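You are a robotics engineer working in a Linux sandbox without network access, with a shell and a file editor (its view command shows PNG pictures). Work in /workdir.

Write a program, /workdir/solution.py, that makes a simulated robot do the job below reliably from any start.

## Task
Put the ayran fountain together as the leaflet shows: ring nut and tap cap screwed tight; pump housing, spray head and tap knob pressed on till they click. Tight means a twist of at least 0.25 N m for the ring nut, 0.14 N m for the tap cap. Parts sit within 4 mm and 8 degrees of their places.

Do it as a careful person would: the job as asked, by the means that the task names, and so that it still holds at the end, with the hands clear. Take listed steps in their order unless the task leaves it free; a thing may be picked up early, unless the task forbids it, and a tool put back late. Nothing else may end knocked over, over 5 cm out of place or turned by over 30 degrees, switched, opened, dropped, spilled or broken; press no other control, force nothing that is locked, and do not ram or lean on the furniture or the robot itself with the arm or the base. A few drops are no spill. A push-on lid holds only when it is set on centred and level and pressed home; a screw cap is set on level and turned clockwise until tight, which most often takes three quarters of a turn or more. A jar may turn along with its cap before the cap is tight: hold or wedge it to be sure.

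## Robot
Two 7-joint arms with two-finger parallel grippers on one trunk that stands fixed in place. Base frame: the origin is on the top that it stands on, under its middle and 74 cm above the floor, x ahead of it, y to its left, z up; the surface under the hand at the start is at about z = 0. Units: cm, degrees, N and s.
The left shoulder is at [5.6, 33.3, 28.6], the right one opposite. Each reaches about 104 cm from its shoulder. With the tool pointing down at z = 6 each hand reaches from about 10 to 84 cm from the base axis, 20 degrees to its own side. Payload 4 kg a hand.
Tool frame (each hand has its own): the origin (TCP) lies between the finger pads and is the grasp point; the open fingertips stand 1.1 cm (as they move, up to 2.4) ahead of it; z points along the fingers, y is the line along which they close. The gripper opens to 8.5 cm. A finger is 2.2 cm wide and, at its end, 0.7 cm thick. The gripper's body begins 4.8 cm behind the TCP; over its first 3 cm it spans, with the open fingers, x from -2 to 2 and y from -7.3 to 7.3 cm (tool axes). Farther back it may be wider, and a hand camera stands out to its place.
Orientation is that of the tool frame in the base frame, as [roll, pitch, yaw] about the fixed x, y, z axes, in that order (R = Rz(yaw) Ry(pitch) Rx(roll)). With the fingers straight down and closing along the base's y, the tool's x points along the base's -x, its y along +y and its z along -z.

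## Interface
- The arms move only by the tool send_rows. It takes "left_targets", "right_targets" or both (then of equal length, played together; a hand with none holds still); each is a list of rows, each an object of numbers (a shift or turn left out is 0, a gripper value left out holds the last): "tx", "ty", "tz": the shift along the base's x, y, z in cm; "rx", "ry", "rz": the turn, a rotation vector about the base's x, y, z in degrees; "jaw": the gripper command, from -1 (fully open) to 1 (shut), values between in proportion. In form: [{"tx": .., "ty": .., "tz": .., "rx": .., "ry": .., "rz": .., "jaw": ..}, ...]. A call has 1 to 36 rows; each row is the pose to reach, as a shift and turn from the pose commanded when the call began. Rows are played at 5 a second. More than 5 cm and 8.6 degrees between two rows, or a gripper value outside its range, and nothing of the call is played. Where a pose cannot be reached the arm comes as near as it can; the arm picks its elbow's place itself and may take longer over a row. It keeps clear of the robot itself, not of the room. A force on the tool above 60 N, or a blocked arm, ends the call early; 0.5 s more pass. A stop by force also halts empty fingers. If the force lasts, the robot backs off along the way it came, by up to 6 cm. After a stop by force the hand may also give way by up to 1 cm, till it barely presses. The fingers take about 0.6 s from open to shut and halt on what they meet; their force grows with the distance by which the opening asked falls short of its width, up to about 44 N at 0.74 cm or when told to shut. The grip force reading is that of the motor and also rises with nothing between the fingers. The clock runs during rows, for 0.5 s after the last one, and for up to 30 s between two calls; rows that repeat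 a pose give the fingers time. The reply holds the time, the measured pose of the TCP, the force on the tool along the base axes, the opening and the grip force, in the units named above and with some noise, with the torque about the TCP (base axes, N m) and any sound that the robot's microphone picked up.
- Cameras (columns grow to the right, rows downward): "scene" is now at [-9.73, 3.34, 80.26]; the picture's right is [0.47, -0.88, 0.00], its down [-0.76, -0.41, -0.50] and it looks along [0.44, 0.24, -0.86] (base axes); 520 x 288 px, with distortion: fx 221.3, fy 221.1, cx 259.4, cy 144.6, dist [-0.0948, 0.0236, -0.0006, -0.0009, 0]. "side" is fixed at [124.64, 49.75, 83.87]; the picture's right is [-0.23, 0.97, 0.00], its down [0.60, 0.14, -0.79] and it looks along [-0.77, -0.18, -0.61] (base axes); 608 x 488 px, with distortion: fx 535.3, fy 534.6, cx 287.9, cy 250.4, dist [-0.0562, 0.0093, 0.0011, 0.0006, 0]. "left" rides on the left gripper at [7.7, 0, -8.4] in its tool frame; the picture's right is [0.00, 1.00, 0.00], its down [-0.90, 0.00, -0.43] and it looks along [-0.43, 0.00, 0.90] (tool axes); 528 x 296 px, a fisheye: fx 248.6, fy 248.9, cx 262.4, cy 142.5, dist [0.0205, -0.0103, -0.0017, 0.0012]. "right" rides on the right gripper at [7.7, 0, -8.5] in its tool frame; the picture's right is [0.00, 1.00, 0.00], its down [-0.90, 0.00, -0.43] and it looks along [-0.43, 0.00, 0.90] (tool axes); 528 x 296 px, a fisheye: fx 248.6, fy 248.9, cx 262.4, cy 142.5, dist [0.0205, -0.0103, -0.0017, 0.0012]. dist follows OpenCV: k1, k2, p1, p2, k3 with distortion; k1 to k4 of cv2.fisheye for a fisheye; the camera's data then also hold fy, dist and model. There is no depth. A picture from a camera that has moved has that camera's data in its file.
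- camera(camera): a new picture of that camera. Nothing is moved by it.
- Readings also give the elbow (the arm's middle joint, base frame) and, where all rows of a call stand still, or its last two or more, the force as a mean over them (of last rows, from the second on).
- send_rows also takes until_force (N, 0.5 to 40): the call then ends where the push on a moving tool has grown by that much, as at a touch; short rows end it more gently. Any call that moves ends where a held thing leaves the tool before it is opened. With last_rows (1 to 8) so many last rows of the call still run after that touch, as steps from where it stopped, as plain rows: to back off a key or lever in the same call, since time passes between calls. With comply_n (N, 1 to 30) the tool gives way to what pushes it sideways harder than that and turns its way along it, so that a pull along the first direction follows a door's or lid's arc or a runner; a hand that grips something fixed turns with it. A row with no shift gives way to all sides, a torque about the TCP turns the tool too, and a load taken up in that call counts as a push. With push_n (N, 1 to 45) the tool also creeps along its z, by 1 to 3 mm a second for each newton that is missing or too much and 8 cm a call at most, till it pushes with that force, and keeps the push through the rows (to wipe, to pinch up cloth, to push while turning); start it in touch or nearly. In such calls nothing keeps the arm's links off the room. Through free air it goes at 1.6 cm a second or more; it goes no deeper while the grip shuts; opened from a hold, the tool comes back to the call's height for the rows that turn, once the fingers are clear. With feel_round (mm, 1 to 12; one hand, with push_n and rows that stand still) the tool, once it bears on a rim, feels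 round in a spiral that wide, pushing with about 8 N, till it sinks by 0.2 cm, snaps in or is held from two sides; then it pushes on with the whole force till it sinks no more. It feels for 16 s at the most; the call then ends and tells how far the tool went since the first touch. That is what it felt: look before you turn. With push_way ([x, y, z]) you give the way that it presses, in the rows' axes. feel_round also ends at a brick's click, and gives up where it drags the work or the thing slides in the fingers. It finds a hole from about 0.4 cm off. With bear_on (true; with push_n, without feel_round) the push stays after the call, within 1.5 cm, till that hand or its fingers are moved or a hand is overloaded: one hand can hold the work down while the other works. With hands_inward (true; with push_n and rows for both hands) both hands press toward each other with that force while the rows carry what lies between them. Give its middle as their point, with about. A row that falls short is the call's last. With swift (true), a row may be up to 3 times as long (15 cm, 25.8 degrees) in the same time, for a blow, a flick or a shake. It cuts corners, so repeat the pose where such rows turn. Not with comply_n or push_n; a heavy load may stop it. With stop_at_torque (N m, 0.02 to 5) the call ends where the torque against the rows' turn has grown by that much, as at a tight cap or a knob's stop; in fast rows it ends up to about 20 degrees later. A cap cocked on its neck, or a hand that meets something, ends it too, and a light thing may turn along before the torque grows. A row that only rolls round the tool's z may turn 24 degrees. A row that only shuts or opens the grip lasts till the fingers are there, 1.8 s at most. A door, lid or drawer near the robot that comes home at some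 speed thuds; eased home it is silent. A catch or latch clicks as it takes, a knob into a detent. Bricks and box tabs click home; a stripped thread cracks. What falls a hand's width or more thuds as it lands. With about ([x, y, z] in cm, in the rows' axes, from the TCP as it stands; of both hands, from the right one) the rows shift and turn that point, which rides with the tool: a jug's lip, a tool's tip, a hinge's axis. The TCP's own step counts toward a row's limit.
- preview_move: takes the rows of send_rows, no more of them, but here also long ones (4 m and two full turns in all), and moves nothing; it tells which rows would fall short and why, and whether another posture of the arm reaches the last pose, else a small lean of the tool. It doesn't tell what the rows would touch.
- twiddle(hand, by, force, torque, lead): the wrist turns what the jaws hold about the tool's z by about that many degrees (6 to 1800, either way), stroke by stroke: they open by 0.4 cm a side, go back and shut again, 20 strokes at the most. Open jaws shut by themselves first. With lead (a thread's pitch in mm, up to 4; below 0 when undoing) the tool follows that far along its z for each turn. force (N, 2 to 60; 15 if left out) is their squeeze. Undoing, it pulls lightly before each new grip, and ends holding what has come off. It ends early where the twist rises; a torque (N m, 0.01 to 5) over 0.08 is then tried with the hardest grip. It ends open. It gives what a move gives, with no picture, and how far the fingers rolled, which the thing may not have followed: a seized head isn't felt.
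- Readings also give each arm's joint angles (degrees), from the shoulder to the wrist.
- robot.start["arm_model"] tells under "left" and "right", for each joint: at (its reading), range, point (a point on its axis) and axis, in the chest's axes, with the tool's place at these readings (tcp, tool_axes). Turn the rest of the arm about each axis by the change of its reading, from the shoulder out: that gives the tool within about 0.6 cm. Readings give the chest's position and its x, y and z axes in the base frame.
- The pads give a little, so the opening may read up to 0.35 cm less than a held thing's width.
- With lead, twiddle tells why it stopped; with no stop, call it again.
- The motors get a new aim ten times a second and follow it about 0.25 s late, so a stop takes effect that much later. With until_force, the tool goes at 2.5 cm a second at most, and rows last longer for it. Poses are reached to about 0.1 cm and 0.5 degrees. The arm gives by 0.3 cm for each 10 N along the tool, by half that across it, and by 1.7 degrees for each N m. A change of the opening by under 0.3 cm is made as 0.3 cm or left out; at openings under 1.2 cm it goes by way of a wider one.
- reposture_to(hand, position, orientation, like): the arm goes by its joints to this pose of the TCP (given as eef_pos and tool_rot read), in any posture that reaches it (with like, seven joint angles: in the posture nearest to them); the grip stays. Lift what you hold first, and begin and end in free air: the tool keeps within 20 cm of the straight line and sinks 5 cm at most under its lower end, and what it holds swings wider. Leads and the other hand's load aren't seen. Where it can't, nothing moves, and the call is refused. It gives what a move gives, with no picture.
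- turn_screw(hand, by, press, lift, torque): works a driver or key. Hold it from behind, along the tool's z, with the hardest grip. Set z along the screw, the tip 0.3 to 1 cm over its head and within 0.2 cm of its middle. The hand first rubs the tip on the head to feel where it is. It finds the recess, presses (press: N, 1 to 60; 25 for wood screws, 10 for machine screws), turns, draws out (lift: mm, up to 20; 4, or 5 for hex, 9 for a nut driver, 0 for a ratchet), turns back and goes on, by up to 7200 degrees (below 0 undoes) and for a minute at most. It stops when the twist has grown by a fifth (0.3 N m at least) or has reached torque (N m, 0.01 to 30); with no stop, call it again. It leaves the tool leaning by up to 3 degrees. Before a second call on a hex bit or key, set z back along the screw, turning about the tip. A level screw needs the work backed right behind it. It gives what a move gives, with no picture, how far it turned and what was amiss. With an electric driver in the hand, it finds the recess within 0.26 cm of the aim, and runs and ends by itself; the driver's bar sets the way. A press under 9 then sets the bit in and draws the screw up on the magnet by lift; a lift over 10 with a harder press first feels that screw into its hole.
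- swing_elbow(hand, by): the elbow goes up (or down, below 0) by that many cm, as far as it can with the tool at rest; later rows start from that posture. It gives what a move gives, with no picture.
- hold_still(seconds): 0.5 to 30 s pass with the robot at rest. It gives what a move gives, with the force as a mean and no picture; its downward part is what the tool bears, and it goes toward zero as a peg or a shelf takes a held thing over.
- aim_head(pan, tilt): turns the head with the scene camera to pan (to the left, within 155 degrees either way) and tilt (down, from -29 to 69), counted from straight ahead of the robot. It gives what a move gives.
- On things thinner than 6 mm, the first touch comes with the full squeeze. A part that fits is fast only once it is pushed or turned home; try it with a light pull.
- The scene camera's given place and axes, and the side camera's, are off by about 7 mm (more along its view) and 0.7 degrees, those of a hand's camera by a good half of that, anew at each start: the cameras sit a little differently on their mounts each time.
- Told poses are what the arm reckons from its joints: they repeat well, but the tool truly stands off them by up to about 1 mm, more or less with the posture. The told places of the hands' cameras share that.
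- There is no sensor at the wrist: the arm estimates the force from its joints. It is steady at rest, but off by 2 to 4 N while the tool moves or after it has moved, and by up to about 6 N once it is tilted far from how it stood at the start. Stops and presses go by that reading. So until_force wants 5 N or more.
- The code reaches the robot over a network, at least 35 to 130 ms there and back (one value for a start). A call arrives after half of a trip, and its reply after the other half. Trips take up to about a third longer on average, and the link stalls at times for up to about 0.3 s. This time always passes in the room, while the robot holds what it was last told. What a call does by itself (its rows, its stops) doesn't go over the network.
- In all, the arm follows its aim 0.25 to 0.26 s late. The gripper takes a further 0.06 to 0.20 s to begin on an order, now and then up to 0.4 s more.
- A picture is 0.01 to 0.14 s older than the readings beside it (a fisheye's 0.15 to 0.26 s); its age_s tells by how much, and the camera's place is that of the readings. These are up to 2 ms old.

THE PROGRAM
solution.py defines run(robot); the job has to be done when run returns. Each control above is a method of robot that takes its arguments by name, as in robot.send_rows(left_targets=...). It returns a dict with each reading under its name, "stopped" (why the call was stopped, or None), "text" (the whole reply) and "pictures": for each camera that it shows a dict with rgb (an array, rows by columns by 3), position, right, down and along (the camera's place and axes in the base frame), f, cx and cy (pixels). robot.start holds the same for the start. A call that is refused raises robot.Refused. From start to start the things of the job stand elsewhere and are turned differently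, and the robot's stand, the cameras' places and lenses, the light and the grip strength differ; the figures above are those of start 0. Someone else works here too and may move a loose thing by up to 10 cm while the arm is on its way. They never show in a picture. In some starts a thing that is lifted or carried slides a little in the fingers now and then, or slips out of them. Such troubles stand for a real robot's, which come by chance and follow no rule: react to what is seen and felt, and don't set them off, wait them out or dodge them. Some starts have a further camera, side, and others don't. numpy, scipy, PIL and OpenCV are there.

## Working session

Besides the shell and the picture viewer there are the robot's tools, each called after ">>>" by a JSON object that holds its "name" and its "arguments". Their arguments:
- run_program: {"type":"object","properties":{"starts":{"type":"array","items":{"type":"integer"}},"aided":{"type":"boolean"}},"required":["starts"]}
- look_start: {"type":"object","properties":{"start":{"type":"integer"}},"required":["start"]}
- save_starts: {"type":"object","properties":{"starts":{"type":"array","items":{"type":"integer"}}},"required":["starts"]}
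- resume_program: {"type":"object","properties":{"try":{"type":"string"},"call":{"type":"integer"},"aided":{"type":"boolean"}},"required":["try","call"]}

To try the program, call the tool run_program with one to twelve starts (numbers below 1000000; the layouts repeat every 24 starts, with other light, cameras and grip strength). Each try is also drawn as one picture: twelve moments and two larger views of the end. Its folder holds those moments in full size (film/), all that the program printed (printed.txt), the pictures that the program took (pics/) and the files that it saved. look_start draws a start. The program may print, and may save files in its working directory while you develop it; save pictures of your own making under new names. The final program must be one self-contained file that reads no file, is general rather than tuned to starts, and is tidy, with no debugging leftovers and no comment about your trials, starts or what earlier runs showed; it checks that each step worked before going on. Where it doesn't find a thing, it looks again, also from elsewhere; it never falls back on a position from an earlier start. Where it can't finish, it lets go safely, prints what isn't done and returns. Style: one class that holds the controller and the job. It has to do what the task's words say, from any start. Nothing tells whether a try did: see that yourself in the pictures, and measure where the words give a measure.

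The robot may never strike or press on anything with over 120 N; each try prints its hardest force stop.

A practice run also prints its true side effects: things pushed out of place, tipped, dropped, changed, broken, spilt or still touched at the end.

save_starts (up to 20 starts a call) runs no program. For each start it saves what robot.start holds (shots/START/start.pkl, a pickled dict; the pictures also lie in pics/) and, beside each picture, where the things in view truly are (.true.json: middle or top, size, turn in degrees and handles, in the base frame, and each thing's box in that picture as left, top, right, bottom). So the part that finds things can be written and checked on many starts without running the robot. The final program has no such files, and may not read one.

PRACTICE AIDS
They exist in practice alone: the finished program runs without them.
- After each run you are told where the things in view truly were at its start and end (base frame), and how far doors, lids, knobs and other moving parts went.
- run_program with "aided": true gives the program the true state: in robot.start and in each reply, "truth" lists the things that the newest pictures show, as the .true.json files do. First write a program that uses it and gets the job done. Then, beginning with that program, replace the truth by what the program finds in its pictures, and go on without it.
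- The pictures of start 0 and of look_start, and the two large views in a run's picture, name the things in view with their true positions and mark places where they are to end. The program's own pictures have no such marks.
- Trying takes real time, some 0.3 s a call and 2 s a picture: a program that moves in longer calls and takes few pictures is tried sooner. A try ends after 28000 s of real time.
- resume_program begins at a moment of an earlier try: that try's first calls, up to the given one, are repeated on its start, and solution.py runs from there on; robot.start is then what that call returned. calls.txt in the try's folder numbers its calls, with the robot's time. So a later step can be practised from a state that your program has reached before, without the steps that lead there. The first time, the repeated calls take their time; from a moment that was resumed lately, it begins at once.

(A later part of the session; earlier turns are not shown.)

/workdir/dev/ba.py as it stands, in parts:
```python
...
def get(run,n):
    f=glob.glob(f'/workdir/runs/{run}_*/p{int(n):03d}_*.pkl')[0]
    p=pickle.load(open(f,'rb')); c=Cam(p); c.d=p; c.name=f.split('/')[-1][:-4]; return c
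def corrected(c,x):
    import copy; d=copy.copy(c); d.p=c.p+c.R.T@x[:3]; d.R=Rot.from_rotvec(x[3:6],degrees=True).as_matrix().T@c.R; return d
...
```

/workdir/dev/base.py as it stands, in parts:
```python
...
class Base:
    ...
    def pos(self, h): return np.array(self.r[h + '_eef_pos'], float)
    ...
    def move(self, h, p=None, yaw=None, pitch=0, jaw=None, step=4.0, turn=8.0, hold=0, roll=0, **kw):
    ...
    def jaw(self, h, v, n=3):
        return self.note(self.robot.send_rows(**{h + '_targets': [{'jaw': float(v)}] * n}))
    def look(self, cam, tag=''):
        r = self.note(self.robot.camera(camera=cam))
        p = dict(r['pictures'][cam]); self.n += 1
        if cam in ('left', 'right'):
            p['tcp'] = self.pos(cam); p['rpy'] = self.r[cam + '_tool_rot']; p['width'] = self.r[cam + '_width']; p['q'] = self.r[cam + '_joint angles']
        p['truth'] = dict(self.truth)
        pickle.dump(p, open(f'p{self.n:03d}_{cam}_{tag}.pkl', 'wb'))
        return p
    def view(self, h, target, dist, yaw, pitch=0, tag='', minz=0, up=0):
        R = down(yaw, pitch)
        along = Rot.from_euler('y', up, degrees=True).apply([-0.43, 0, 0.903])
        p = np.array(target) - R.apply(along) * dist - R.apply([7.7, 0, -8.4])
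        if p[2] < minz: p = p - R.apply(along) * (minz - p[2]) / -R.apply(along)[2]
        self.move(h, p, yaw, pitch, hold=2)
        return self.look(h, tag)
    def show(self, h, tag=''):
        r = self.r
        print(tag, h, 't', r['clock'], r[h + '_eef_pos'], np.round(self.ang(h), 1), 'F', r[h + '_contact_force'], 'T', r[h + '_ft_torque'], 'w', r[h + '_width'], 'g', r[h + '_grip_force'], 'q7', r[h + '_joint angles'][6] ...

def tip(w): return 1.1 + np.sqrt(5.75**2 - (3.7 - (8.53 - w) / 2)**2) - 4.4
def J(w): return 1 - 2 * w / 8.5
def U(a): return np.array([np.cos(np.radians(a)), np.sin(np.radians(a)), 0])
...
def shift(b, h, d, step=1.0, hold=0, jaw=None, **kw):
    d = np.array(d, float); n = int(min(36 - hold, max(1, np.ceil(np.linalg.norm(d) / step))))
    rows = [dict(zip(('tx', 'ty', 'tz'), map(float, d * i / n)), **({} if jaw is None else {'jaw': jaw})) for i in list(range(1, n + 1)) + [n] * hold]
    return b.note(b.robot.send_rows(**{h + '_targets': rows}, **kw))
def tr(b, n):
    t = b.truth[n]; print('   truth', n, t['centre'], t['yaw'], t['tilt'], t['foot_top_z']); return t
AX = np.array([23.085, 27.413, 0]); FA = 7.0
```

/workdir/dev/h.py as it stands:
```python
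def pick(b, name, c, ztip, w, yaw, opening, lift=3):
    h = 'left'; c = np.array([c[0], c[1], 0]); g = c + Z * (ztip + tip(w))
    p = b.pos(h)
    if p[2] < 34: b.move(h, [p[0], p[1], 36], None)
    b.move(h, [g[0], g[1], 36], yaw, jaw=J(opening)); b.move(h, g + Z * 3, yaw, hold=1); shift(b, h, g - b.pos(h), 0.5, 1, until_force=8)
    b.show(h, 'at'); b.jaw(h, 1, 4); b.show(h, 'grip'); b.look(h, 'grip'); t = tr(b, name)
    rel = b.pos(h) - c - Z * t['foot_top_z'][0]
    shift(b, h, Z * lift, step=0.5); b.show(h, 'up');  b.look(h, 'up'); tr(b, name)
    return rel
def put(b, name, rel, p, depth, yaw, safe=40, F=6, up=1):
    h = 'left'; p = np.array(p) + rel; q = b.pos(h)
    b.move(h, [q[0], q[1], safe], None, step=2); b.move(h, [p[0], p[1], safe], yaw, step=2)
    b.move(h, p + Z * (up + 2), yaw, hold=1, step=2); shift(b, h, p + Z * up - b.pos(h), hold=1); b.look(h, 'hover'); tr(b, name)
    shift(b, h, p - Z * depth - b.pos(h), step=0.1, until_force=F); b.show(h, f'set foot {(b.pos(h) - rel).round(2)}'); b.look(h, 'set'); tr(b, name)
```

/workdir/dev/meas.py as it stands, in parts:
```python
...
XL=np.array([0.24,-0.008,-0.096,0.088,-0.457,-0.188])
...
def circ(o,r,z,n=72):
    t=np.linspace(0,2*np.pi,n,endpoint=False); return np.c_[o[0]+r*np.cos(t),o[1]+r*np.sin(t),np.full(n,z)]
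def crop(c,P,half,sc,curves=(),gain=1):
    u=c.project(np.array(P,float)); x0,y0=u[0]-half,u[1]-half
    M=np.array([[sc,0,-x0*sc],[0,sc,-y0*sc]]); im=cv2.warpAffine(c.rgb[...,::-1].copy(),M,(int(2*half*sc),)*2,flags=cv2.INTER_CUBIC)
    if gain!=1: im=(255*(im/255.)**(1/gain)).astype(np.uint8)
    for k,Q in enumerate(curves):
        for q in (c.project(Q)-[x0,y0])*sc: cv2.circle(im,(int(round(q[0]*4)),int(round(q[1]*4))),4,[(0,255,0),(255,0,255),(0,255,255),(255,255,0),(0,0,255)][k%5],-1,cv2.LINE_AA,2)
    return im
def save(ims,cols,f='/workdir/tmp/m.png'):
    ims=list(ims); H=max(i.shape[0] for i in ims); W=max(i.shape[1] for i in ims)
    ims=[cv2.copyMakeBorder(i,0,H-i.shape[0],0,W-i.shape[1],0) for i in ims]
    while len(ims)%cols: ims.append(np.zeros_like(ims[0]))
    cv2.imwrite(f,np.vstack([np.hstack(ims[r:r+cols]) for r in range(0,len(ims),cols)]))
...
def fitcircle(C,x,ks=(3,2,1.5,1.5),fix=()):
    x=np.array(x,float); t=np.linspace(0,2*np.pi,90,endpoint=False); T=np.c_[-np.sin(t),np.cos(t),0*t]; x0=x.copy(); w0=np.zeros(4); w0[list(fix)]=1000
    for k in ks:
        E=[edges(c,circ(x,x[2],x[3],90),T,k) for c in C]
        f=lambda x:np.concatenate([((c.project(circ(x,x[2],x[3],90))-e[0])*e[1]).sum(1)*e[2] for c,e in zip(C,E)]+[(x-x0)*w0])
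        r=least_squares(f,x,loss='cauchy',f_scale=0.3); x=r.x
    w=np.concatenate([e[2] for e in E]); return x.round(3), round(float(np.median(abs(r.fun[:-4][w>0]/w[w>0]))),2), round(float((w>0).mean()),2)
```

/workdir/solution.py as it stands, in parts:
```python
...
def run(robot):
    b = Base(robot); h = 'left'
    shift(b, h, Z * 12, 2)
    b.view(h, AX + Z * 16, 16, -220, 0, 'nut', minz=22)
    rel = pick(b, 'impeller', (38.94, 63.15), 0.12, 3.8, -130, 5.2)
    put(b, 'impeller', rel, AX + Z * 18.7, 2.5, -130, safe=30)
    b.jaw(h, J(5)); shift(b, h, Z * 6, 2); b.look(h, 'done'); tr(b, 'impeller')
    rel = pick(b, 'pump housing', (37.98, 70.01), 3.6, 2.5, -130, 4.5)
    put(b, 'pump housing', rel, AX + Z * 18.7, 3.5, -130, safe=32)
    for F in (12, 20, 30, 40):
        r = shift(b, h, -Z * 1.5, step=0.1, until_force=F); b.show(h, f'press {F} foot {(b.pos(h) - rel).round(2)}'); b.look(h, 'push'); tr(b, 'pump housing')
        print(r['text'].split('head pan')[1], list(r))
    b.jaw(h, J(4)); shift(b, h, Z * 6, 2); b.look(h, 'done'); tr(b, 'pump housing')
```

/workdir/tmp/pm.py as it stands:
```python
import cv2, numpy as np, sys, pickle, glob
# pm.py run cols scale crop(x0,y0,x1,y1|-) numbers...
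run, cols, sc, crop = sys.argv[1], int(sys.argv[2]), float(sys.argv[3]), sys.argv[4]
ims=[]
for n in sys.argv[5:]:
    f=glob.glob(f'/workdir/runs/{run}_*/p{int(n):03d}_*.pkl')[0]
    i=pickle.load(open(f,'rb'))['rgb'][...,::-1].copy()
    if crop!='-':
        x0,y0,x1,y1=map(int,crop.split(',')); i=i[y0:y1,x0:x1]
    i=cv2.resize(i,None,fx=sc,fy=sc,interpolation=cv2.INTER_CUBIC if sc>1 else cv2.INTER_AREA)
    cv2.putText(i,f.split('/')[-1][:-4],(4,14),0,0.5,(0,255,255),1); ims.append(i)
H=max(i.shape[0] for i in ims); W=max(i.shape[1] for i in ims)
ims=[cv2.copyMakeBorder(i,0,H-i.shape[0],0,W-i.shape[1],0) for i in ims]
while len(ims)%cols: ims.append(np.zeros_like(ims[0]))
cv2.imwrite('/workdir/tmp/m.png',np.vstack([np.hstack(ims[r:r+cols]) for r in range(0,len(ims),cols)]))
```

>>> {"name": "resume_program", "arguments": {"try": "012_start7", "call": 151, "aided": true}}

```text
start 7: the program ran to its end; ended at 504 s after 47 calls; force stops 1, the hardest at 61 N; side effects: none; picture: runs/013_start7/film.png
truly, at the start (base frame, cm): ayran fountain middle [27.6, 27.9, 9.4], turned 97.0 degrees; drip tray middle [47.3, 48.6, 1.1], turned 97.0 degrees; drip grid middle [47.4, 59.3, 1.0], turned 85.0 degrees; basin gasket middle [38.8, 45.9, 0.4], turned 81.0 degrees; copper basin middle [36.9, -1.9, 3.0], turned 77.0 degrees; impeller middle [39.0, 63.2, 0.9], turned 75.0 degrees; riser tube middle [29.2, 44.2, 5.8], turned 115.0 degrees; froth dish middle [27.2, 61.7, 1.7], turned 81.0 degrees; tap piston middle [26.9, 49.3, 4.6], turned 115.0 degrees; ring nut middle [38.5, 55.3, 0.8], turned 78.0 degrees; pump housing middle [38.0, 70.0, 2.6], turned 87.0 degrees; spray head middle [30.2, 75.5, 1.4], turned 65.0 degrees; tap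 cap middle [50.8, 69.2, 0.8], turned 115.0 degrees; tap knob middle [39.7, 81.1, 1.2], turned 100.0 degrees; leaflet middle [8.8, 62.4, 13.3], turned 84.0 degrees; drying block middle [28.0, 46.8, 1.4], turned 115.0 degrees
truly, at the end (base frame, cm): ayran fountain middle [27.6, 27.9, 9.4], turned 97.0 degrees; drip tray middle [37.8, 29.1, 2.3], turned 97.0 degrees; drip grid middle [37.9, 29.2, 3.6], turned 97.0 degrees; copper basin middle [25.8, 27.8, 17.3], turned 97.0 degrees; impeller middle [23.2, 27.3, 17.8], turned 75.0 degrees; riser tube middle [29.2, 44.2, 5.8], turned 115.0 degrees; froth dish middle [27.2, 61.7, 1.7], turned 81.0 degrees; tap piston middle [26.9, 49.3, 4.6], turned 115.0 degrees; ring nut middle [23.1, 27.4, 15.5], turned 74.0 degrees; pump housing middle [23.1, 27.4, 18.9], turned 92.0 degrees; spray head middle [30.2, 75.5, 1.4], turned 65.0 degrees; tap cap middle [50.8, 69.2, 0.8], turned 115.0 degrees; tap knob middle [39.7, 81.1, 1.2], turned 100.0 degrees; drying block middle [28.0, 46.8, 1.4], turned 115.0 degrees; leaflet middle [8.8, 62.4, 13.3], turned 84.0 degrees
; the c
   truth pump housing [23.2, 27.4, 19.1] 87.0 0 [16.4, 21.7]
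, tilt: [27.8, 59.2]
stopped in row 8 (left hand): the force on the tool changed by as much as was asked; the commanded pose now lies on the row's line, as far along as the tool got ['stopped', 'text', 'clock', 'left_eef_pos', 'left_tool_rot', 'left_contact_force', 'left_ft_torque', 'left_width', 'left_grip_force', 'left_joint angles', 'left_elbow', 'right_eef_pos', 'right_tool_rot', 'right_contact_force', 'right_ft_torque', 'right_width', 'right_grip_force', 'right_joint angles', 'right_elbow', "left joints allow a turn about the tool's z of", 'chest position', 'chest axes', 'head pan, tilt', 'stopped in row 8 (left hand)', 'truth', 'pictures']
press 30 foot [23.12 27.39 15.98] left t 497.9 [23.14, 27.41, 22.0] [-130.2    0.5    0. ] F [-6.6, 2.2, 26.4] T [0.0, 0.02, -0.23] w 2.45 g 47.5 q7 -62.2 
   truth pump housing [23.2, 27.4, 18.9] 91.0 0 [16.3, 21.6]
, tilt: [27.8, 59.2]
heard: snap ['stopped', 'text', 'clock', 'left_eef_pos', 'left_tool_rot', 'left_contact_force', 'left_ft_torque', 'left_width', 'left_grip_force', 'left_joint angles', 'left_elbow', 'right_eef_pos', 'right_tool_rot', 'right_contact_force', 'right_ft_torque', 'right_width', 'right_grip_force', 'right_joint angles', 'right_elbow', "left joints allow a turn about the tool's z of", 'chest position', 'chest axes', 'head pan, tilt', 'heard', 'truth', 'pictures']
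press 40 foot [23.14 27.41 15.7 ] left t 501.5 [23.16, 27.43, 21.72] [-130.3    0.6    0. ] F [4.0, 0.8, -5.1] T [-0.28, 0.63, -0.06] w 2.45 g 47.8 q7 -62.3 stopped in row 15 (left hand): the force on the tool passed its limit at 61 N (the reading
   truth pump housing [23.1, 27.4, 18.9] 92.0 0 [16.3, 21.6]
, tilt: [27.8, 59.2]
stops so far: 1, the hardest at 61 N
stopped in row 15 (left hand): the force on the tool passed its limit at 61 N (the readings are from after the stop); the commanded pose is now the measured one ['stopped', 'text', 'clock', 'left_eef_pos', 'left_tool_rot', 'left_contact_force', 'left_ft_torque', 'left_width', 'left_grip_force', 'left_joint angles', 'left_elbow', 'right_eef_pos', 'right_tool_rot', 'right_contact_force', 'right_ft_torque', 'right_width', 'right_grip_force', 'right_joint angles', 'right_elbow', "left joints allow a turn about the tool's z of", 'chest position', 'chest axes', 'head pan, tilt', 'stops so far', 'stopped in row 15 (left hand)', 'truth', 'pictures']
   truth pump housing [23.1, 27.4, 18.9] 92.0 0 [16.3, 21.6]
```

```bash
cd /workdir && cat runs/013_start7/printed.txt | cut -c1-330; tail -1 runs/013_start7/calls.txt; python tmp/pm.py 013 4 1.3 114,60,414,296 1 2 3 4 5 6 7 8 9 10 11 12 13 14 15
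```

```text
at left t 434.8 [38.97, 63.08, 2.38] [-129.8    0.2   -0.1] F [-0.4, 0.0, -0.8] T [0.06, -0.32, 0.09] w 5.21 g 0.1 q7 7.0 
grip left t 436.6 [38.97, 63.08, 2.38] [-129.8    0.2   -0.1] F [-0.5, 0.0, -0.2] T [0.05, -0.33, 0.08] w 3.77 g 47.7 q7 7.0 
   truth impeller [39.0, 63.1, 0.9] 75.0 0 [0.0, 1.7]
up left t 438.5 [38.95, 63.08, 5.45] [-129.8    0.2   -0.1] F [-0.5, 1.5, -1.4] T [-0.23, -0.29, -0.03] w 3.77 g 47.6 q7 5.9 
   truth impeller [39.0, 63.2, 3.9] 75.0 0 [3.0, 4.7]
   truth impeller [23.2, 27.3, 20.5] 75.0 0 [19.6, 21.4]
set foot [23.1  27.39 16.94] left t 456.1 [23.13, 27.32, 19.32] [-129.7    0.4    0.2] F [1.6, 0.2, 0.8] T [-0.12, 0.09, 0.19] w 3.77 g 47.6 q7 -63.0 stopped in row 31 (left hand): the force on the tool changed by as much as was asked; the 
   truth impeller [23.2, 27.3, 17.8] 75.0 0 [16.9, 18.6]
   truth impeller [23.2, 27.3, 17.8] 75.0 0 [16.9, 18.6]
at left t 468.8 [38.0, 70.02, 6.01] [-130.3    0.     0.1] F [1.6, 0.5, -2.4] T [-0.09, 0.08, 0.04] w 4.51 g 0.0 q7 16.3 
grip left t 470.6 [38.0, 70.03, 6.02] [-130.3    0.     0.1] F [1.4, 0.5, -2.2] T [-0.05, 0.08, 0.03] w 2.47 g 48.2 q7 16.3 
   truth pump housing [38.0, 70.0, 2.6] 87.0 0 [0.0, 5.3]
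up left t 472.5 [38.01, 70.08, 9.05] [-130.3    0.1    0.1] F [1.1, 2.5, -1.1] T [-0.35, -0.03, -0.21] w 2.47 g 47.8 q7 15.2 
   truth pump housing [38.0, 70.1, 5.6] 87.0 0 [3.0, 8.3]
   truth pump housing [23.1, 27.4, 22.3] 87.0 0 [19.6, 24.9]
set foot [23.11 27.43 16.44] left t 490.1 [23.13, 27.45, 22.46] [-130.3    0.1    0. ] F [2.2, 0.0, -1.3] T [0.04, 0.13, -0.11] w 2.47 g 47.7 q7 -61.3 stopped in row 29 (left hand): the force on the tool changed by as much as was asked; the 
   truth pump housing [23.1, 27.4, 19.1] 87.0 0 [16.4, 21.7]
press 12 foot [23.14 27.42 16.44] left t 491.9 [23.16, 27.44, 22.46] [-130.3    0.1   -0.1] F [0.6, -1.4, -1.4] T [0.27, -0.04, -0.13] w 2.47 g 48.5 q7 -61.3 stopped in row 5 (left hand): the force on the tool changed by as much as was asked; the c
   truth pump housing [23.2, 27.4, 19.1] 87.0 0 [16.4, 21.7]
, tilt: [27.8, 59.2]
stopped in row 5 (left hand): the force on the tool changed by as much as was asked; the commanded pose now lies on the row's line, as far along as the tool got ['stopped', 'text', 'clock', 'left_eef_pos', 'left_tool_rot', 'left_contact_force', 'left_ft_torque', 'left_width', 'left_grip_force', 'left_joint angles', 'left_elbow',
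press 20 foot [23.16 27.36 16.46] left t 494.2 [23.18, 27.38, 22.48] [-130.3    0.1    0. ] F [0.8, 0.4, 0.2] T [0.05, -0.06, -0.22] w 2.47 g 47.5 q7 -61.4 stopped in row 8 (left hand): the force on the tool changed by as much as was asked; the c
   truth pump housing [23.2, 27.4, 19.1] 87.0 0 [16.4, 21.7]
, tilt: [27.8, 59.2]
stopped in row 8 (left hand): the force on the tool changed by as much as was asked; the commanded pose now lies on the row's line, as far along as the tool got ['stopped', 'text', 'clock', 'left_eef_pos', 'left_tool_rot', 'left_contact_force', 'left_ft_torque', 'left_width', 'left_grip_force', 'left_joint angles', 'left_elbow',
press 30 foot [23.12 27.39 15.98] left t 497.9 [23.14, 27.41, 22.0] [-130.2    0.5    0. ] F [-6.6, 2.2, 26.4] T [0.0, 0.02, -0.23] w 2.45 g 47.5 q7 -62.2 
   truth pump housing [23.2, 27.4, 18.9] 91.0 0 [16.3, 21.6]
, tilt: [27.8, 59.2]
heard: snap ['stopped', 'text', 'clock', 'left_eef_pos', 'left_tool_rot', 'left_contact_force', 'left_ft_torque', 'left_width', 'left_grip_force', 'left_joint angles', 'left_elbow', 'right_eef_pos', 'right_tool_rot', 'right_contact_force', 'right_ft_torque', 'right_width', 'right_grip_force', 'right_joint angles', 'right_elbow',
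press 40 foot [23.14 27.41 15.7 ] left t 501.5 [23.16, 27.43, 21.72] [-130.3    0.6    0. ] F [4.0, 0.8, -5.1] T [-0.28, 0.63, -0.06] w 2.45 g 47.8 q7 -62.3 stopped in row 15 (left hand): the force on the tool passed its limit at 61 N (the reading
   truth pump housing [23.1, 27.4, 18.9] 92.0 0 [16.3, 21.6]
, tilt: [27.8, 59.2]
stops so far: 1, the hardest at 61 N
stopped in row 15 (left hand): the force on the tool passed its limit at 61 N (the readings are from after the stop); the commanded pose is now the measured one ['stopped', 'text', 'clock', 'left_eef_pos', 'left_tool_rot', 'left_contact_force', 'left_ft_torque', 'left_width', 'left_grip_force', 'left_joint angles', 'left_elbow',
   truth pump housing [23.1, 27.4, 18.9] 92.0 0 [16.3, 21.6]
198 504.4 s camera
```

View /workdir/tmp/m.png

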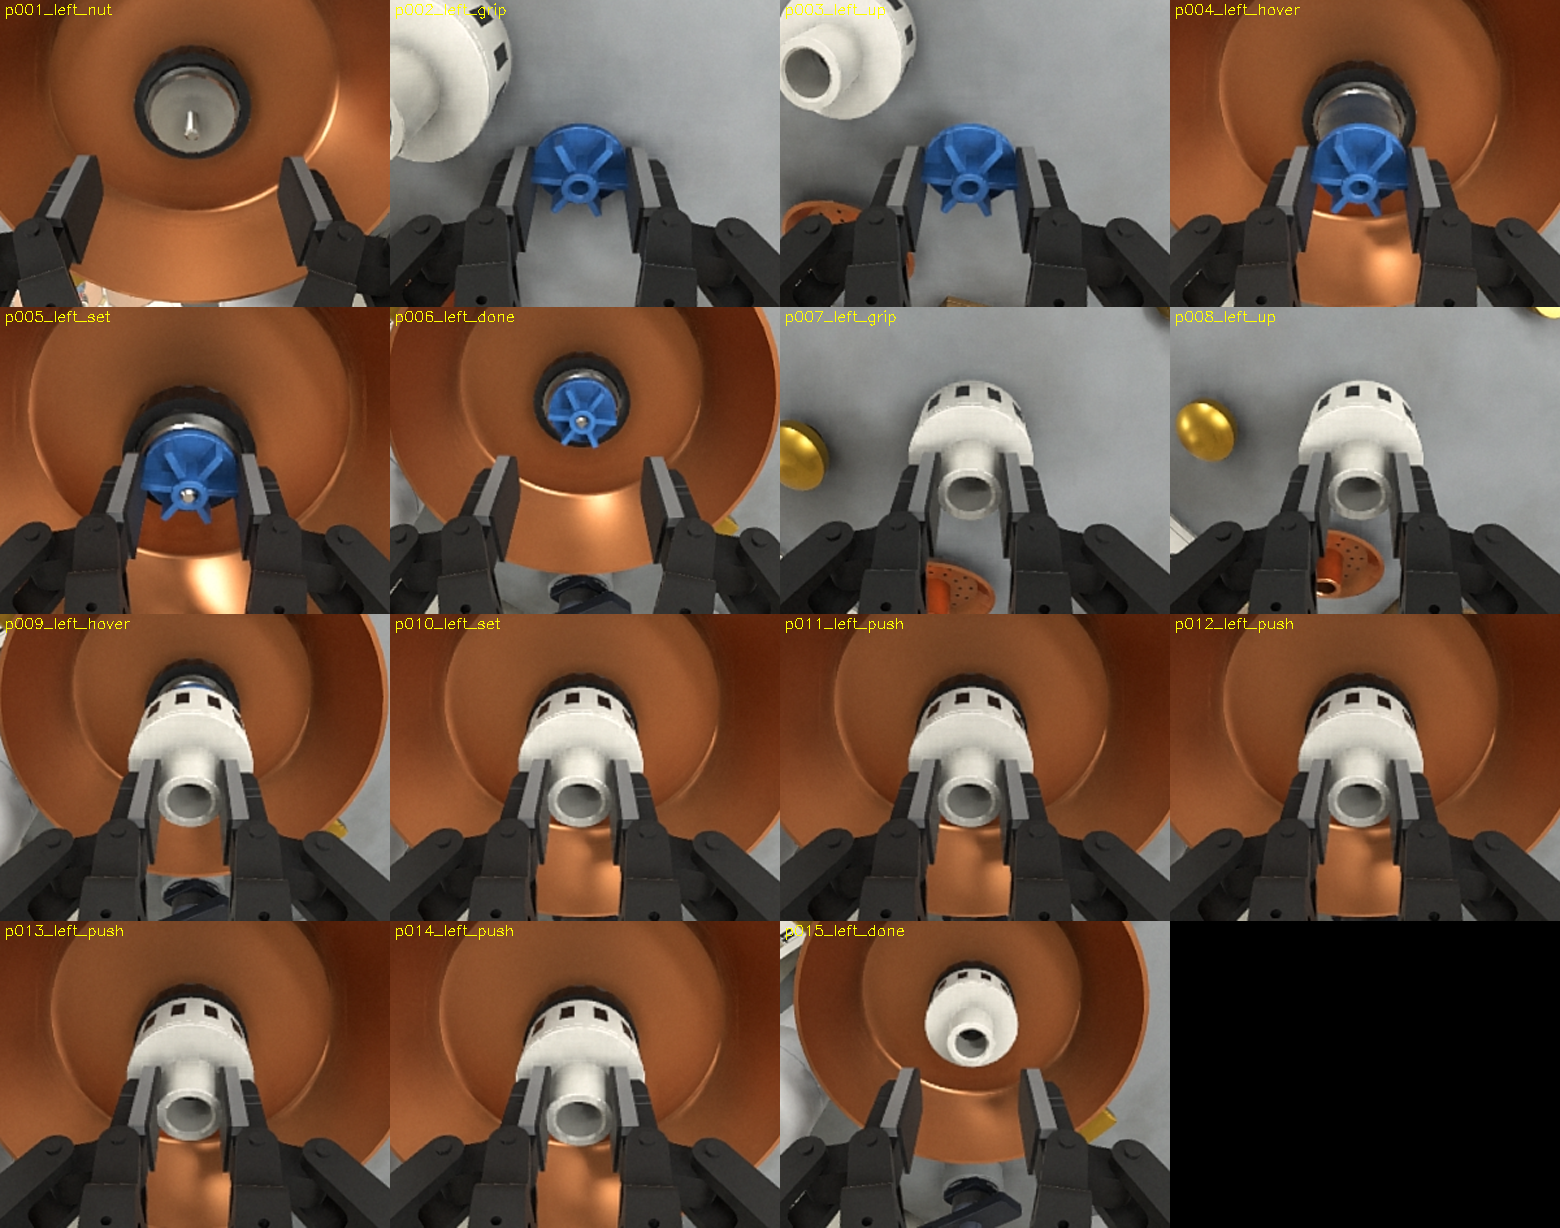

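```bash
cd /workdir && cat >> dev/h.py <<'E'
def heard(r): print('      heard', r.get('heard'), '| allow', r.get("left joints allow a turn about the tool's z of"))
E
cat > dev/x2.py <<'E'
def run(robot):
    b = Base(robot); h = 'left'
    rel = pick(b, 'riser tube', (29.17, 44.26), 8.5, 1.6, -83, 3.4, lift=4)
    put(b, 'riser tube', rel, AX + Z * 21.6, 4.5, -83, safe=36)
    for F in (12, 20):
        r = shift(b, h, -Z * 1.5, step=0.1, until_force=F); b.show(h, f'press {F} foot {(b.pos(h) - rel).round(2)}'); b.look(h, 'push'); tr(b, 'riser tube'); heard(r)
    b.jaw(h, J(3.4)); shift(b, h, Z * 6, 2); b.look(h, 'done'); t = tr(b, 'riser tube')
    top = t['foot_top_z'][1]
    rel = pick(b, 'froth dish', (27.13, 61.68), 1.9, 2.6, -180, 4.2)
    put(b, 'froth dish', rel, AX + Z * top, 8, -180, safe=top + 9)
    b.jaw(h, J(4.2)); shift(b, h, Z * 10, 2); b.look(h, 'done'); t = tr(b, 'froth dish'); tr(b, 'riser tube')
    rel = pick(b, 'spray head', (30.11, 75.5), 1.0, 4.0, -180, 5.6)
    put(b, 'spray head', rel, AX + Z * top, 2.5, -180, safe=top + 9)
    b.jaw(h, J(5.2)); shift(b, h, Z * 4, 2); b.look(h, 'done'); t = tr(b, 'spray head'); tr(b, 'riser tube')
    b.jaw(h, J(1.0))
    shift(b, h, -Z * 4, step=0.2, until_force=6); b.show(h, 'touch')
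    for F in (12, 20, 30):
        r = shift(b, h, -Z * 1.5, step=0.1, until_force=F); b.show(h, f'press {F} tip {b.pos(h)[2] - tip(1.0)}'); b.look(h, 'push'); tr(b, 'spray head'); heard(r)
        if r.get('heard'): break
    shift(b, h, Z * 6, 2); b.look(h, 'done'); t = tr(b, 'spray head'); tr(b, 'riser tube'); b.look('side')
E
cat dev/base.py dev/h.py dev/x2.py > solution.py
```

```text
(no output)
```

>>> {"name": "resume_program", "arguments": {"try": "013_start7", "call": 198, "aided": true}}

```text
start 7: the program ran to its end; ended at 613 s after 65 calls; force stops 1, the hardest at 61 N; side effects: none; picture: runs/014_start7/film.png
truly, at the start (base frame, cm): ayran fountain middle [27.6, 27.9, 9.4], turned 97.0 degrees; drip tray middle [47.3, 48.6, 1.1], turned 97.0 degrees; drip grid middle [47.4, 59.3, 1.0], turned 85.0 degrees; basin gasket middle [38.8, 45.9, 0.4], turned 81.0 degrees; copper basin middle [36.9, -1.9, 3.0], turned 77.0 degrees; impeller middle [39.0, 63.2, 0.9], turned 75.0 degrees; riser tube middle [29.2, 44.2, 5.8], turned 115.0 degrees; froth dish middle [27.2, 61.7, 1.7], turned 81.0 degrees; tap piston middle [26.9, 49.3, 4.6], turned 115.0 degrees; ring nut middle [38.5, 55.3, 0.8], turned 78.0 degrees; pump housing middle [38.0, 70.0, 2.6], turned 87.0 degrees; spray head middle [30.2, 75.5, 1.4], turned 65.0 degrees; tap cap middle [50.8, 69.2, 0.8], turned 115.0 degrees; tap knob middle [39.7, 81.1, 1.2], turned 100.0 degrees; leaflet middle [8.8, 62.4, 13.3], turned 84.0 degrees; drying block middle [28.0, 46.8, 1.4], turned 115.0 degrees
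truly, at the end (base frame, cm): ayran fountain middle [27.6, 27.9, 9.4], turned 97.0 degrees; drip tray middle [37.8, 29.1, 2.3], turned 97.0 degrees; drip grid middle [37.9, 29.2, 3.6], turned 97.0 degrees; copper basin middle [25.8, 27.8, 17.3], turned 97.0 degrees; riser tube middle [23.2, 27.4, 24.6], turned 115.0 degrees; froth dish middle [23.2, 27.4, 25.1], turned 82.0 degrees; tap piston middle [26.9, 49.3, 4.6], turned 115.0 degrees; ring nut middle [23.1, 27.4, 15.5], turned 74.0 degrees; pump housing middle [23.1, 27.4, 18.9], turned 92.0 degrees; spray head middle [23.2, 27.4, 30.0], turned 65.0 degrees; tap cap middle [50.8, 69.2, 0.8], turned 115.0 degrees; tap knob middle [39.7, 81.1, 1.2], turned 100.0 degrees; drying block middle [28.0, 46.8, 1.4], turned 115.0 degrees
61.7, 4.7] 81.0 0 [3.0, 6.4]
   truth froth dish [23.2, 27.4, 32.6] 81.0 0 [30.9, 34.3]
set foot [23.1  27.38 23.33] left t 566.2 [23.12, 27.42, 27.62] [-179.6    0.3   -0. ] F [1.4, 0.5, -2.8] T [-0.22, 0.04, -0.05] w 2.57 g 47.5 q7 -27.0 stopped in row 33 (left hand): the force on the tool changed by as much as was asked; the 
   truth froth dish [23.2, 27.4, 25.1] 81.0 0 [23.4, 26.8]
   truth froth dish [23.2, 27.4, 25.1] 81.0 0 [23.4, 26.8]
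   truth riser tube [23.2, 27.3, 24.6] 115.0 0 [19.4, 29.9]
at left t 577.0 [30.08, 75.48, 3.26] [-180.2   -0.1   -0. ] F [2.2, -1.7, -1.7] T [0.34, 0.16, -0.09] w 5.64 g 0.1 q7 14.9 
grip left t 578.7 [30.1, 75.48, 3.28] [-180.2   -0.3   -0.4] F [0.5, 0.3, 0.6] T [0.09, -0.12, -0.06] w 4.01 g 47.8 q7 14.4 
   truth spray head [30.2, 75.5, 1.4] 65.0 0 [0.0, 2.7]
up left t 580.6 [30.1, 75.49, 6.29] [-180.2   -0.3   -0.4] F [1.9, 0.0, -2.8] T [0.06, 0.17, -0.13] w 4.01 g 47.4 q7 16.1 
   truth spray head [30.2, 75.5, 4.4] 65.0 0 [3.0, 5.7]
   truth spray head [23.1, 27.3, 32.3] 65.0 1 [30.9, 33.7]
set foot [23.17 27.43 29.29] left t 597.6 [23.16, 27.41, 32.57] [-180.3   -0.2    0.3] F [0.3, -1.1, -1.4] T [0.21, 0.02, -0.02] w 4.01 g 47.7 q7 -24.2 stopped in row 20 (left hand): the force on the tool changed by as much as was asked; the 
   truth spray head [23.3, 27.4, 30.7] 65.0 1 [29.3, 32.1]
   truth spray head [23.2, 27.4, 30.7] 65.0 1 [29.3, 32.1]
   truth riser tube [23.2, 27.4, 24.6] 115.0 0 [19.4, 29.9]
touch left t 605.3 [23.18, 27.41, 34.31] [-180.2   -0.2    0.3] F [0.3, -0.9, -2.6] T [0.36, 0.01, -0.12] w 1.01 g 0.1 q7 -24.0 stopped in row 14 (left hand): the force on the tool changed by as much as was asked; the 
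press 12 tip 31.770367403042172 left t 607.2 [23.17, 27.38, 34.22] [-180.2   -0.2    0.3] F [0.0, 0.0, -1.7] T [0.18, -0.05, -0.13] w 1.01 g 0.0 q7 -24.0 stopped in row 7 (left hand): the force on the tool changed by as much as was asked; the c
   truth spray head [23.2, 27.4, 30.5] 65.0 3 [29.0, 32.0]
      heard None | allow [290.0, -250.0]
press 20 tip 31.300367403042173 left t 610.9 [23.2, 27.34, 33.75] [-180.2    0.2    0.4] F [0.6, -1.7, 0.9] T [0.39, -0.01, -0.25] w 1.01 g 0.1 q7 -24.0 stopped in row 15 (left hand): the force on the tool changed by as much as was asked; the 
   truth spray head [23.2, 27.4, 30.0] 65.0 2 [28.6, 31.5]
      heard snap | allow [290.0, -250.0]
   truth spray head [23.2, 27.4, 30.0] 65.0 2 [28.6, 31.5]
   truth riser tube [23.2, 27.4, 24.6] 115.0 0 [19.4, 29.9]
```

```bash
cd /workdir && cat runs/014_start7/printed.txt | cut -c1-250; tail -1 runs/014_start7/calls.txt; ls runs/014_start7 | grep pkl | wc -l;  python tmp/pm.py 014 5 1.1 114,60,414,296 $(seq 1 $(ls runs/014_start7 | grep pkl | wc -l))
```

```text
at left t 511.6 [29.23, 44.25, 11.0] [-83.1  -0.1  -0. ] F [0.4, 0.6, 0.1] T [0.16, -0.18, 0.03] w 3.43 g 0.1 q7 -66.7 
grip left t 513.4 [29.22, 44.25, 11.01] [-83.1  -0.1  -0. ] F [0.3, 0.8, 0.5] T [0.13, -0.21, 0.02] w 1.61 g 47.7 q7 -66.7 
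   truth riser tube [29.2, 44.2, 5.8] 115.0 0 [0.5, 11.0]
up left t 515.7 [29.28, 44.27, 15.06] [-83.1   0.   -0. ] F [1.2, -0.4, -2.1] T [0.08, -0.01, -0.14] w 1.61 g 48.2 q7 -68.7 
   truth riser tube [29.3, 44.2, 9.8] 115.0 0 [4.6, 15.1]
   truth riser tube [23.1, 27.4, 27.9] 115.0 0 [22.6, 33.2]
set foot [23.12 27.4  19.33] left t 529.2 [23.17, 27.39, 29.84] [-83.1   0.   -0. ] F [1.0, 0.6, -1.1] T [-0.06, 0.11, 0.09] w 1.61 g 48.0 q7 -102.6 stopped in row 25 (left hand): the force on the tool changed by as much as was asked; the 
   truth riser tube [23.2, 27.3, 24.6] 115.0 0 [19.4, 29.9]
press 12 foot [23.12 27.4  19.34] left t 531.2 [23.17, 27.39, 29.85] [-83.   0.  -0.] F [0.0, 0.9, -0.7] T [-0.06, -0.03, 0.06] w 1.61 g 47.5 q7 -102.6 stopped in row 7 (left hand): the force on the tool changed by as much as was asked; the c
   truth riser tube [23.2, 27.3, 24.6] 115.0 0 [19.4, 29.9]
      heard None | allow [360.0, -170.0]
press 20 foot [23.12 27.38 19.34] left t 533.9 [23.17, 27.37, 29.85] [-83.   0.  -0.] F [-0.3, 0.9, -0.3] T [-0.16, 0.01, 0.07] w 1.61 g 47.4 q7 -102.7 stopped in row 10 (left hand): the force on the tool changed by as much as was asked; the 
   truth riser tube [23.2, 27.3, 24.6] 115.0 0 [19.4, 29.9]
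      heard None | allow [360.0, -170.0]
   truth riser tube [23.2, 27.3, 24.6] 115.0 0 [19.4, 29.9]
at left t 544.4 [27.14, 61.68, 4.26] [-180.1    0.    -0. ] F [1.5, 0.6, 0.2] T [-0.03, 0.22, -0.05] w 4.25 g 0.0 q7 -7.6 
grip left t 546.2 [27.15, 61.72, 4.29] [-180.1    0.1   -0.2] F [0.7, -0.3, -0.6] T [0.08, 0.08, -0.17] w 2.57 g 47.4 q7 -7.8 
   truth froth dish [27.2, 61.7, 1.7] 81.0 0 [0.0, 3.4]
up left t 548.1 [27.09, 61.72, 7.31] [-180.1    0.1   -0.2] F [2.1, -0.1, -1.6] T [-0.05, 0.18, -0.27] w 2.57 g 47.6 q7 -3.8 
   truth froth dish [27.1, 61.7, 4.7] 81.0 0 [3.0, 6.4]
   truth froth dish [23.2, 27.4, 32.6] 81.0 0 [30.9, 34.3]
set foot [23.1  27.38 23.33] left t 566.2 [23.12, 27.42, 27.62] [-179.6    0.3   -0. ] F [1.4, 0.5, -2.8] T [-0.22, 0.04, -0.05] w 2.57 g 47.5 q7 -27.0 stopped in row 33 (left hand): the force on the tool changed by as much as was asked; the 
   truth froth dish [23.2, 27.4, 25.1] 81.0 0 [23.4, 26.8]
   truth froth dish [23.2, 27.4, 25.1] 81.0 0 [23.4, 26.8]
   truth riser tube [23.2, 27.3, 24.6] 115.0 0 [19.4, 29.9]
at left t 577.0 [30.08, 75.48, 3.26] [-180.2   -0.1   -0. ] F [2.2, -1.7, -1.7] T [0.34, 0.16, -0.09] w 5.64 g 0.1 q7 14.9 
grip left t 578.7 [30.1, 75.48, 3.28] [-180.2   -0.3   -0.4] F [0.5, 0.3, 0.6] T [0.09, -0.12, -0.06] w 4.01 g 47.8 q7 14.4 
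   truth spray head [30.2, 75.5, 1.4] 65.0 0 [0.0, 2.7]
up left t 580.6 [30.1, 75.49, 6.29] [-180.2   -0.3   -0.4] F [1.9, 0.0, -2.8] T [0.06, 0.17, -0.13] w 4.01 g 47.4 q7 16.1 
   truth spray head [30.2, 75.5, 4.4] 65.0 0 [3.0, 5.7]
   truth spray head [23.1, 27.3, 32.3] 65.0 1 [30.9, 33.7]
set foot [23.17 27.43 29.29] left t 597.6 [23.16, 27.41, 32.57] [-180.3   -0.2    0.3] F [0.3, -1.1, -1.4] T [0.21, 0.02, -0.02] w 4.01 g 47.7 q7 -24.2 stopped in row 20 (left hand): the force on the tool changed by as much as was asked; the 
   truth spray head [23.3, 27.4, 30.7] 65.0 1 [29.3, 32.1]
   truth spray head [23.2, 27.4, 30.7] 65.0 1 [29.3, 32.1]
   truth riser tube [23.2, 27.4, 24.6] 115.0 0 [19.4, 29.9]
touch left t 605.3 [23.18, 27.41, 34.31] [-180.2   -0.2    0.3] F [0.3, -0.9, -2.6] T [0.36, 0.01, -0.12] w 1.01 g 0.1 q7 -24.0 stopped in row 14 (left hand): the force on the tool changed by as much as was asked; the 
press 12 tip 31.770367403042172 left t 607.2 [23.17, 27.38, 34.22] [-180.2   -0.2    0.3] F [0.0, 0.0, -1.7] T [0.18, -0.05, -0.13] w 1.01 g 0.0 q7 -24.0 stopped in row 7 (left hand): the force on the tool changed by as much as was asked; the c
   truth spray head [23.2, 27.4, 30.5] 65.0 3 [29.0, 32.0]
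      heard None | allow [290.0, -250.0]
press 20 tip 31.300367403042173 left t 610.9 [23.2, 27.34, 33.75] [-180.2    0.2    0.4] F [0.6, -1.7, 0.9] T [0.39, -0.01, -0.25] w 1.01 g 0.1 q7 -24.0 stopped in row 15 (left hand): the force on the tool changed by as much as was asked; the 
   truth spray head [23.2, 27.4, 30.0] 65.0 2 [28.6, 31.5]
      heard snap | allow [290.0, -250.0]
   truth spray head [23.2, 27.4, 30.0] 65.0 2 [28.6, 31.5]
   truth riser tube [23.2, 27.4, 24.6] 115.0 0 [19.4, 29.9]
263 612.4 s camera
21
```

View /workdir/tmp/m.png

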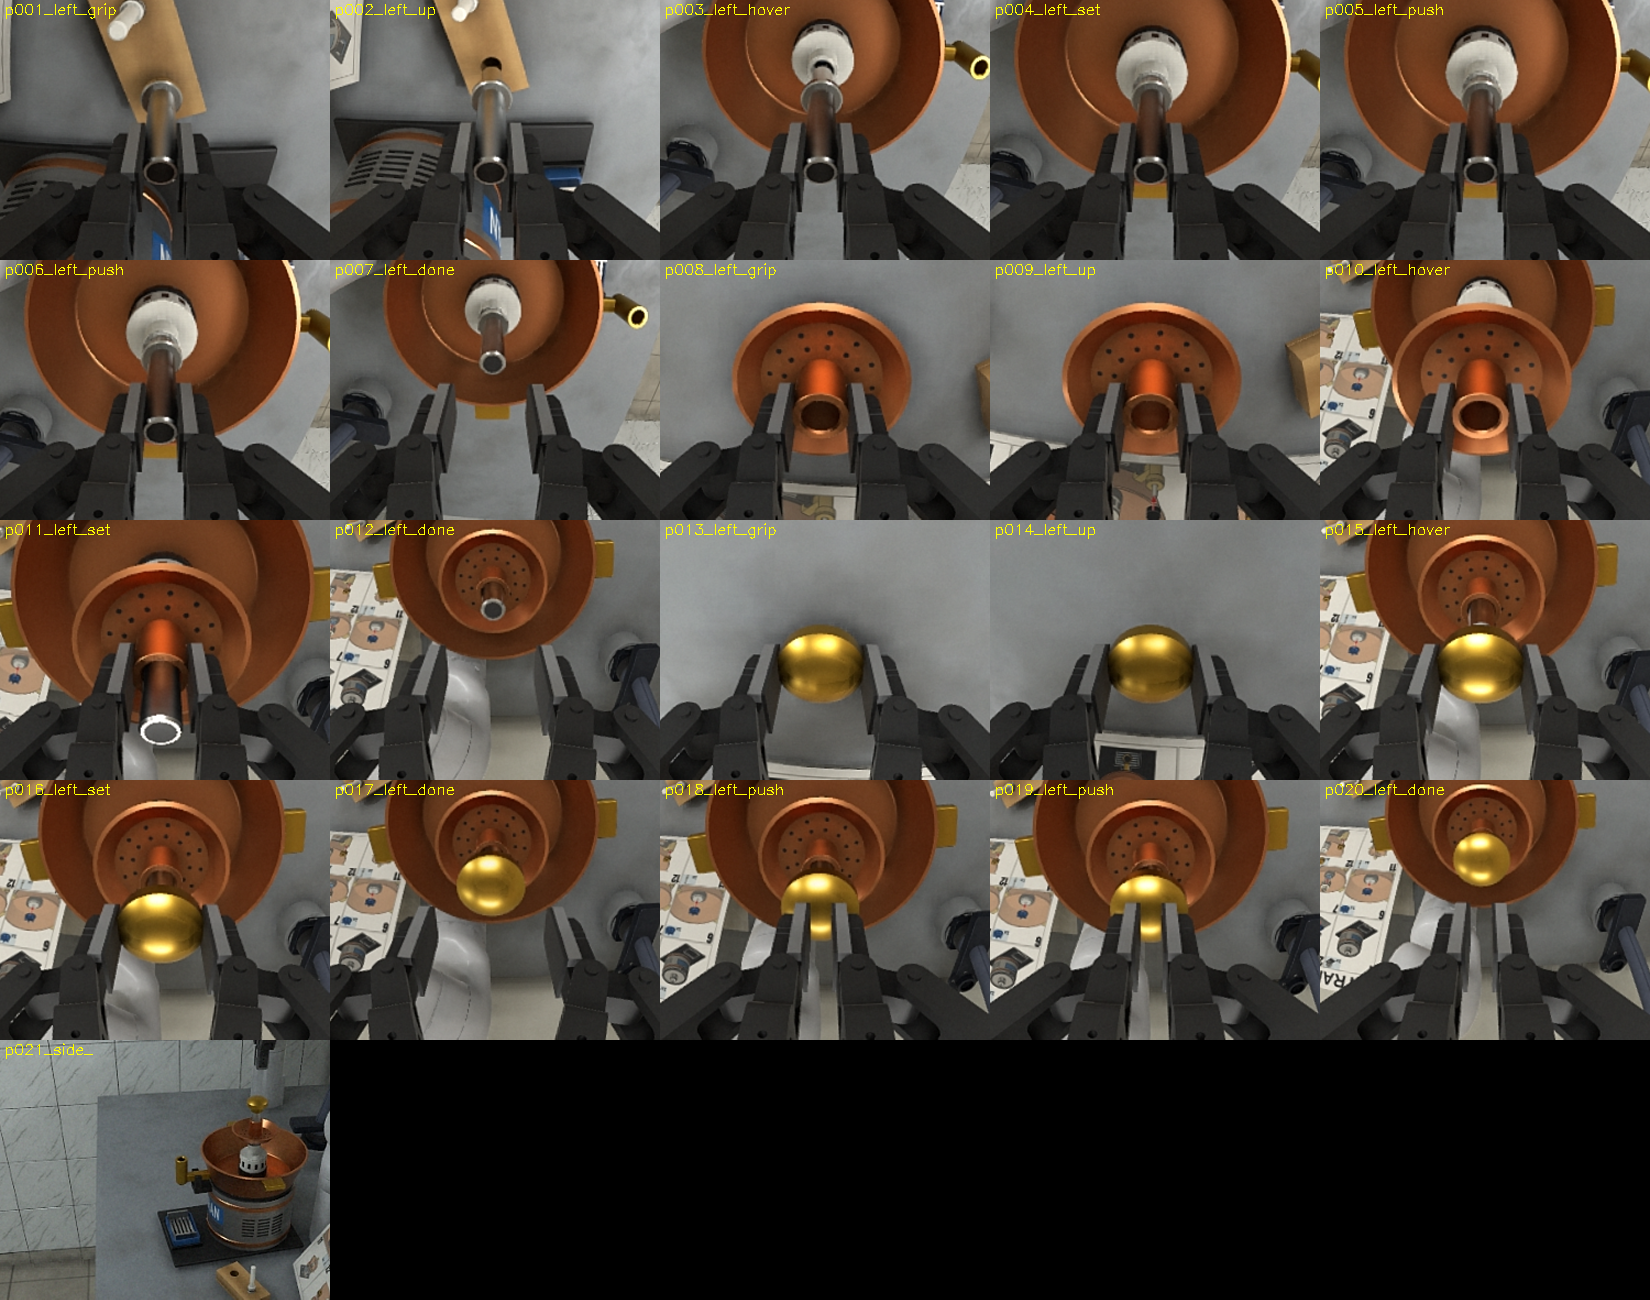

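```bash
cd /workdir && cat > tmp/a.py <<'E'
import sys; sys.path.insert(0,'/workdir/dev')
from meas import *
C=[corrected(get('014',n),XL) for n in (3,7)]+[corrected(get('010',n),XL) for n in (5,)]
AX=np.array([23.085,27.413]); a=np.radians(7)
T=AX+14.8*np.array([np.cos(a),np.sin(a)])
print(T)
for r in (0.76,1.2):
    print(fitcircle(C,[T[0],T[1],r,20.1],ks=(4,3,2,1.5)))
save([crop(c,[T[0],T[1],20.1],25,8,[circ(T,0.76,20.1,24),circ(T,1.2,20.1,24)]) for c in C],3)
E
python tmp/a.py
cat > dev/x2.py <<'E'
def run(robot):
    b = Base(robot); h = 'left'
    T = AX + U(FA) * 14.8
    b.move(h, [35, 30, 40], -180, jaw=J(8))
    for yaw, pitch in ((-83, 0), (-173, 0), (-263, 0), (-173, -30), (-263, -25), (-83, -25)):
        b.move(h, [40, 30, 40], yaw)
        b.view(h, T + Z * 20, 16, yaw, pitch, 'tap', minz=26, up=12)
        b.show(h)
    b.move(h, [40, 30, 40], -173)
E
cat dev/base.py dev/h.py dev/x2.py > solution.py
```

```text
[37.77468304 29.21666628]
(array([37.582, 29.351,  0.774, 20.255]), 0.25, 1.0)
(array([37.578, 29.353,  0.775, 20.261]), 0.24, 1.0)
```

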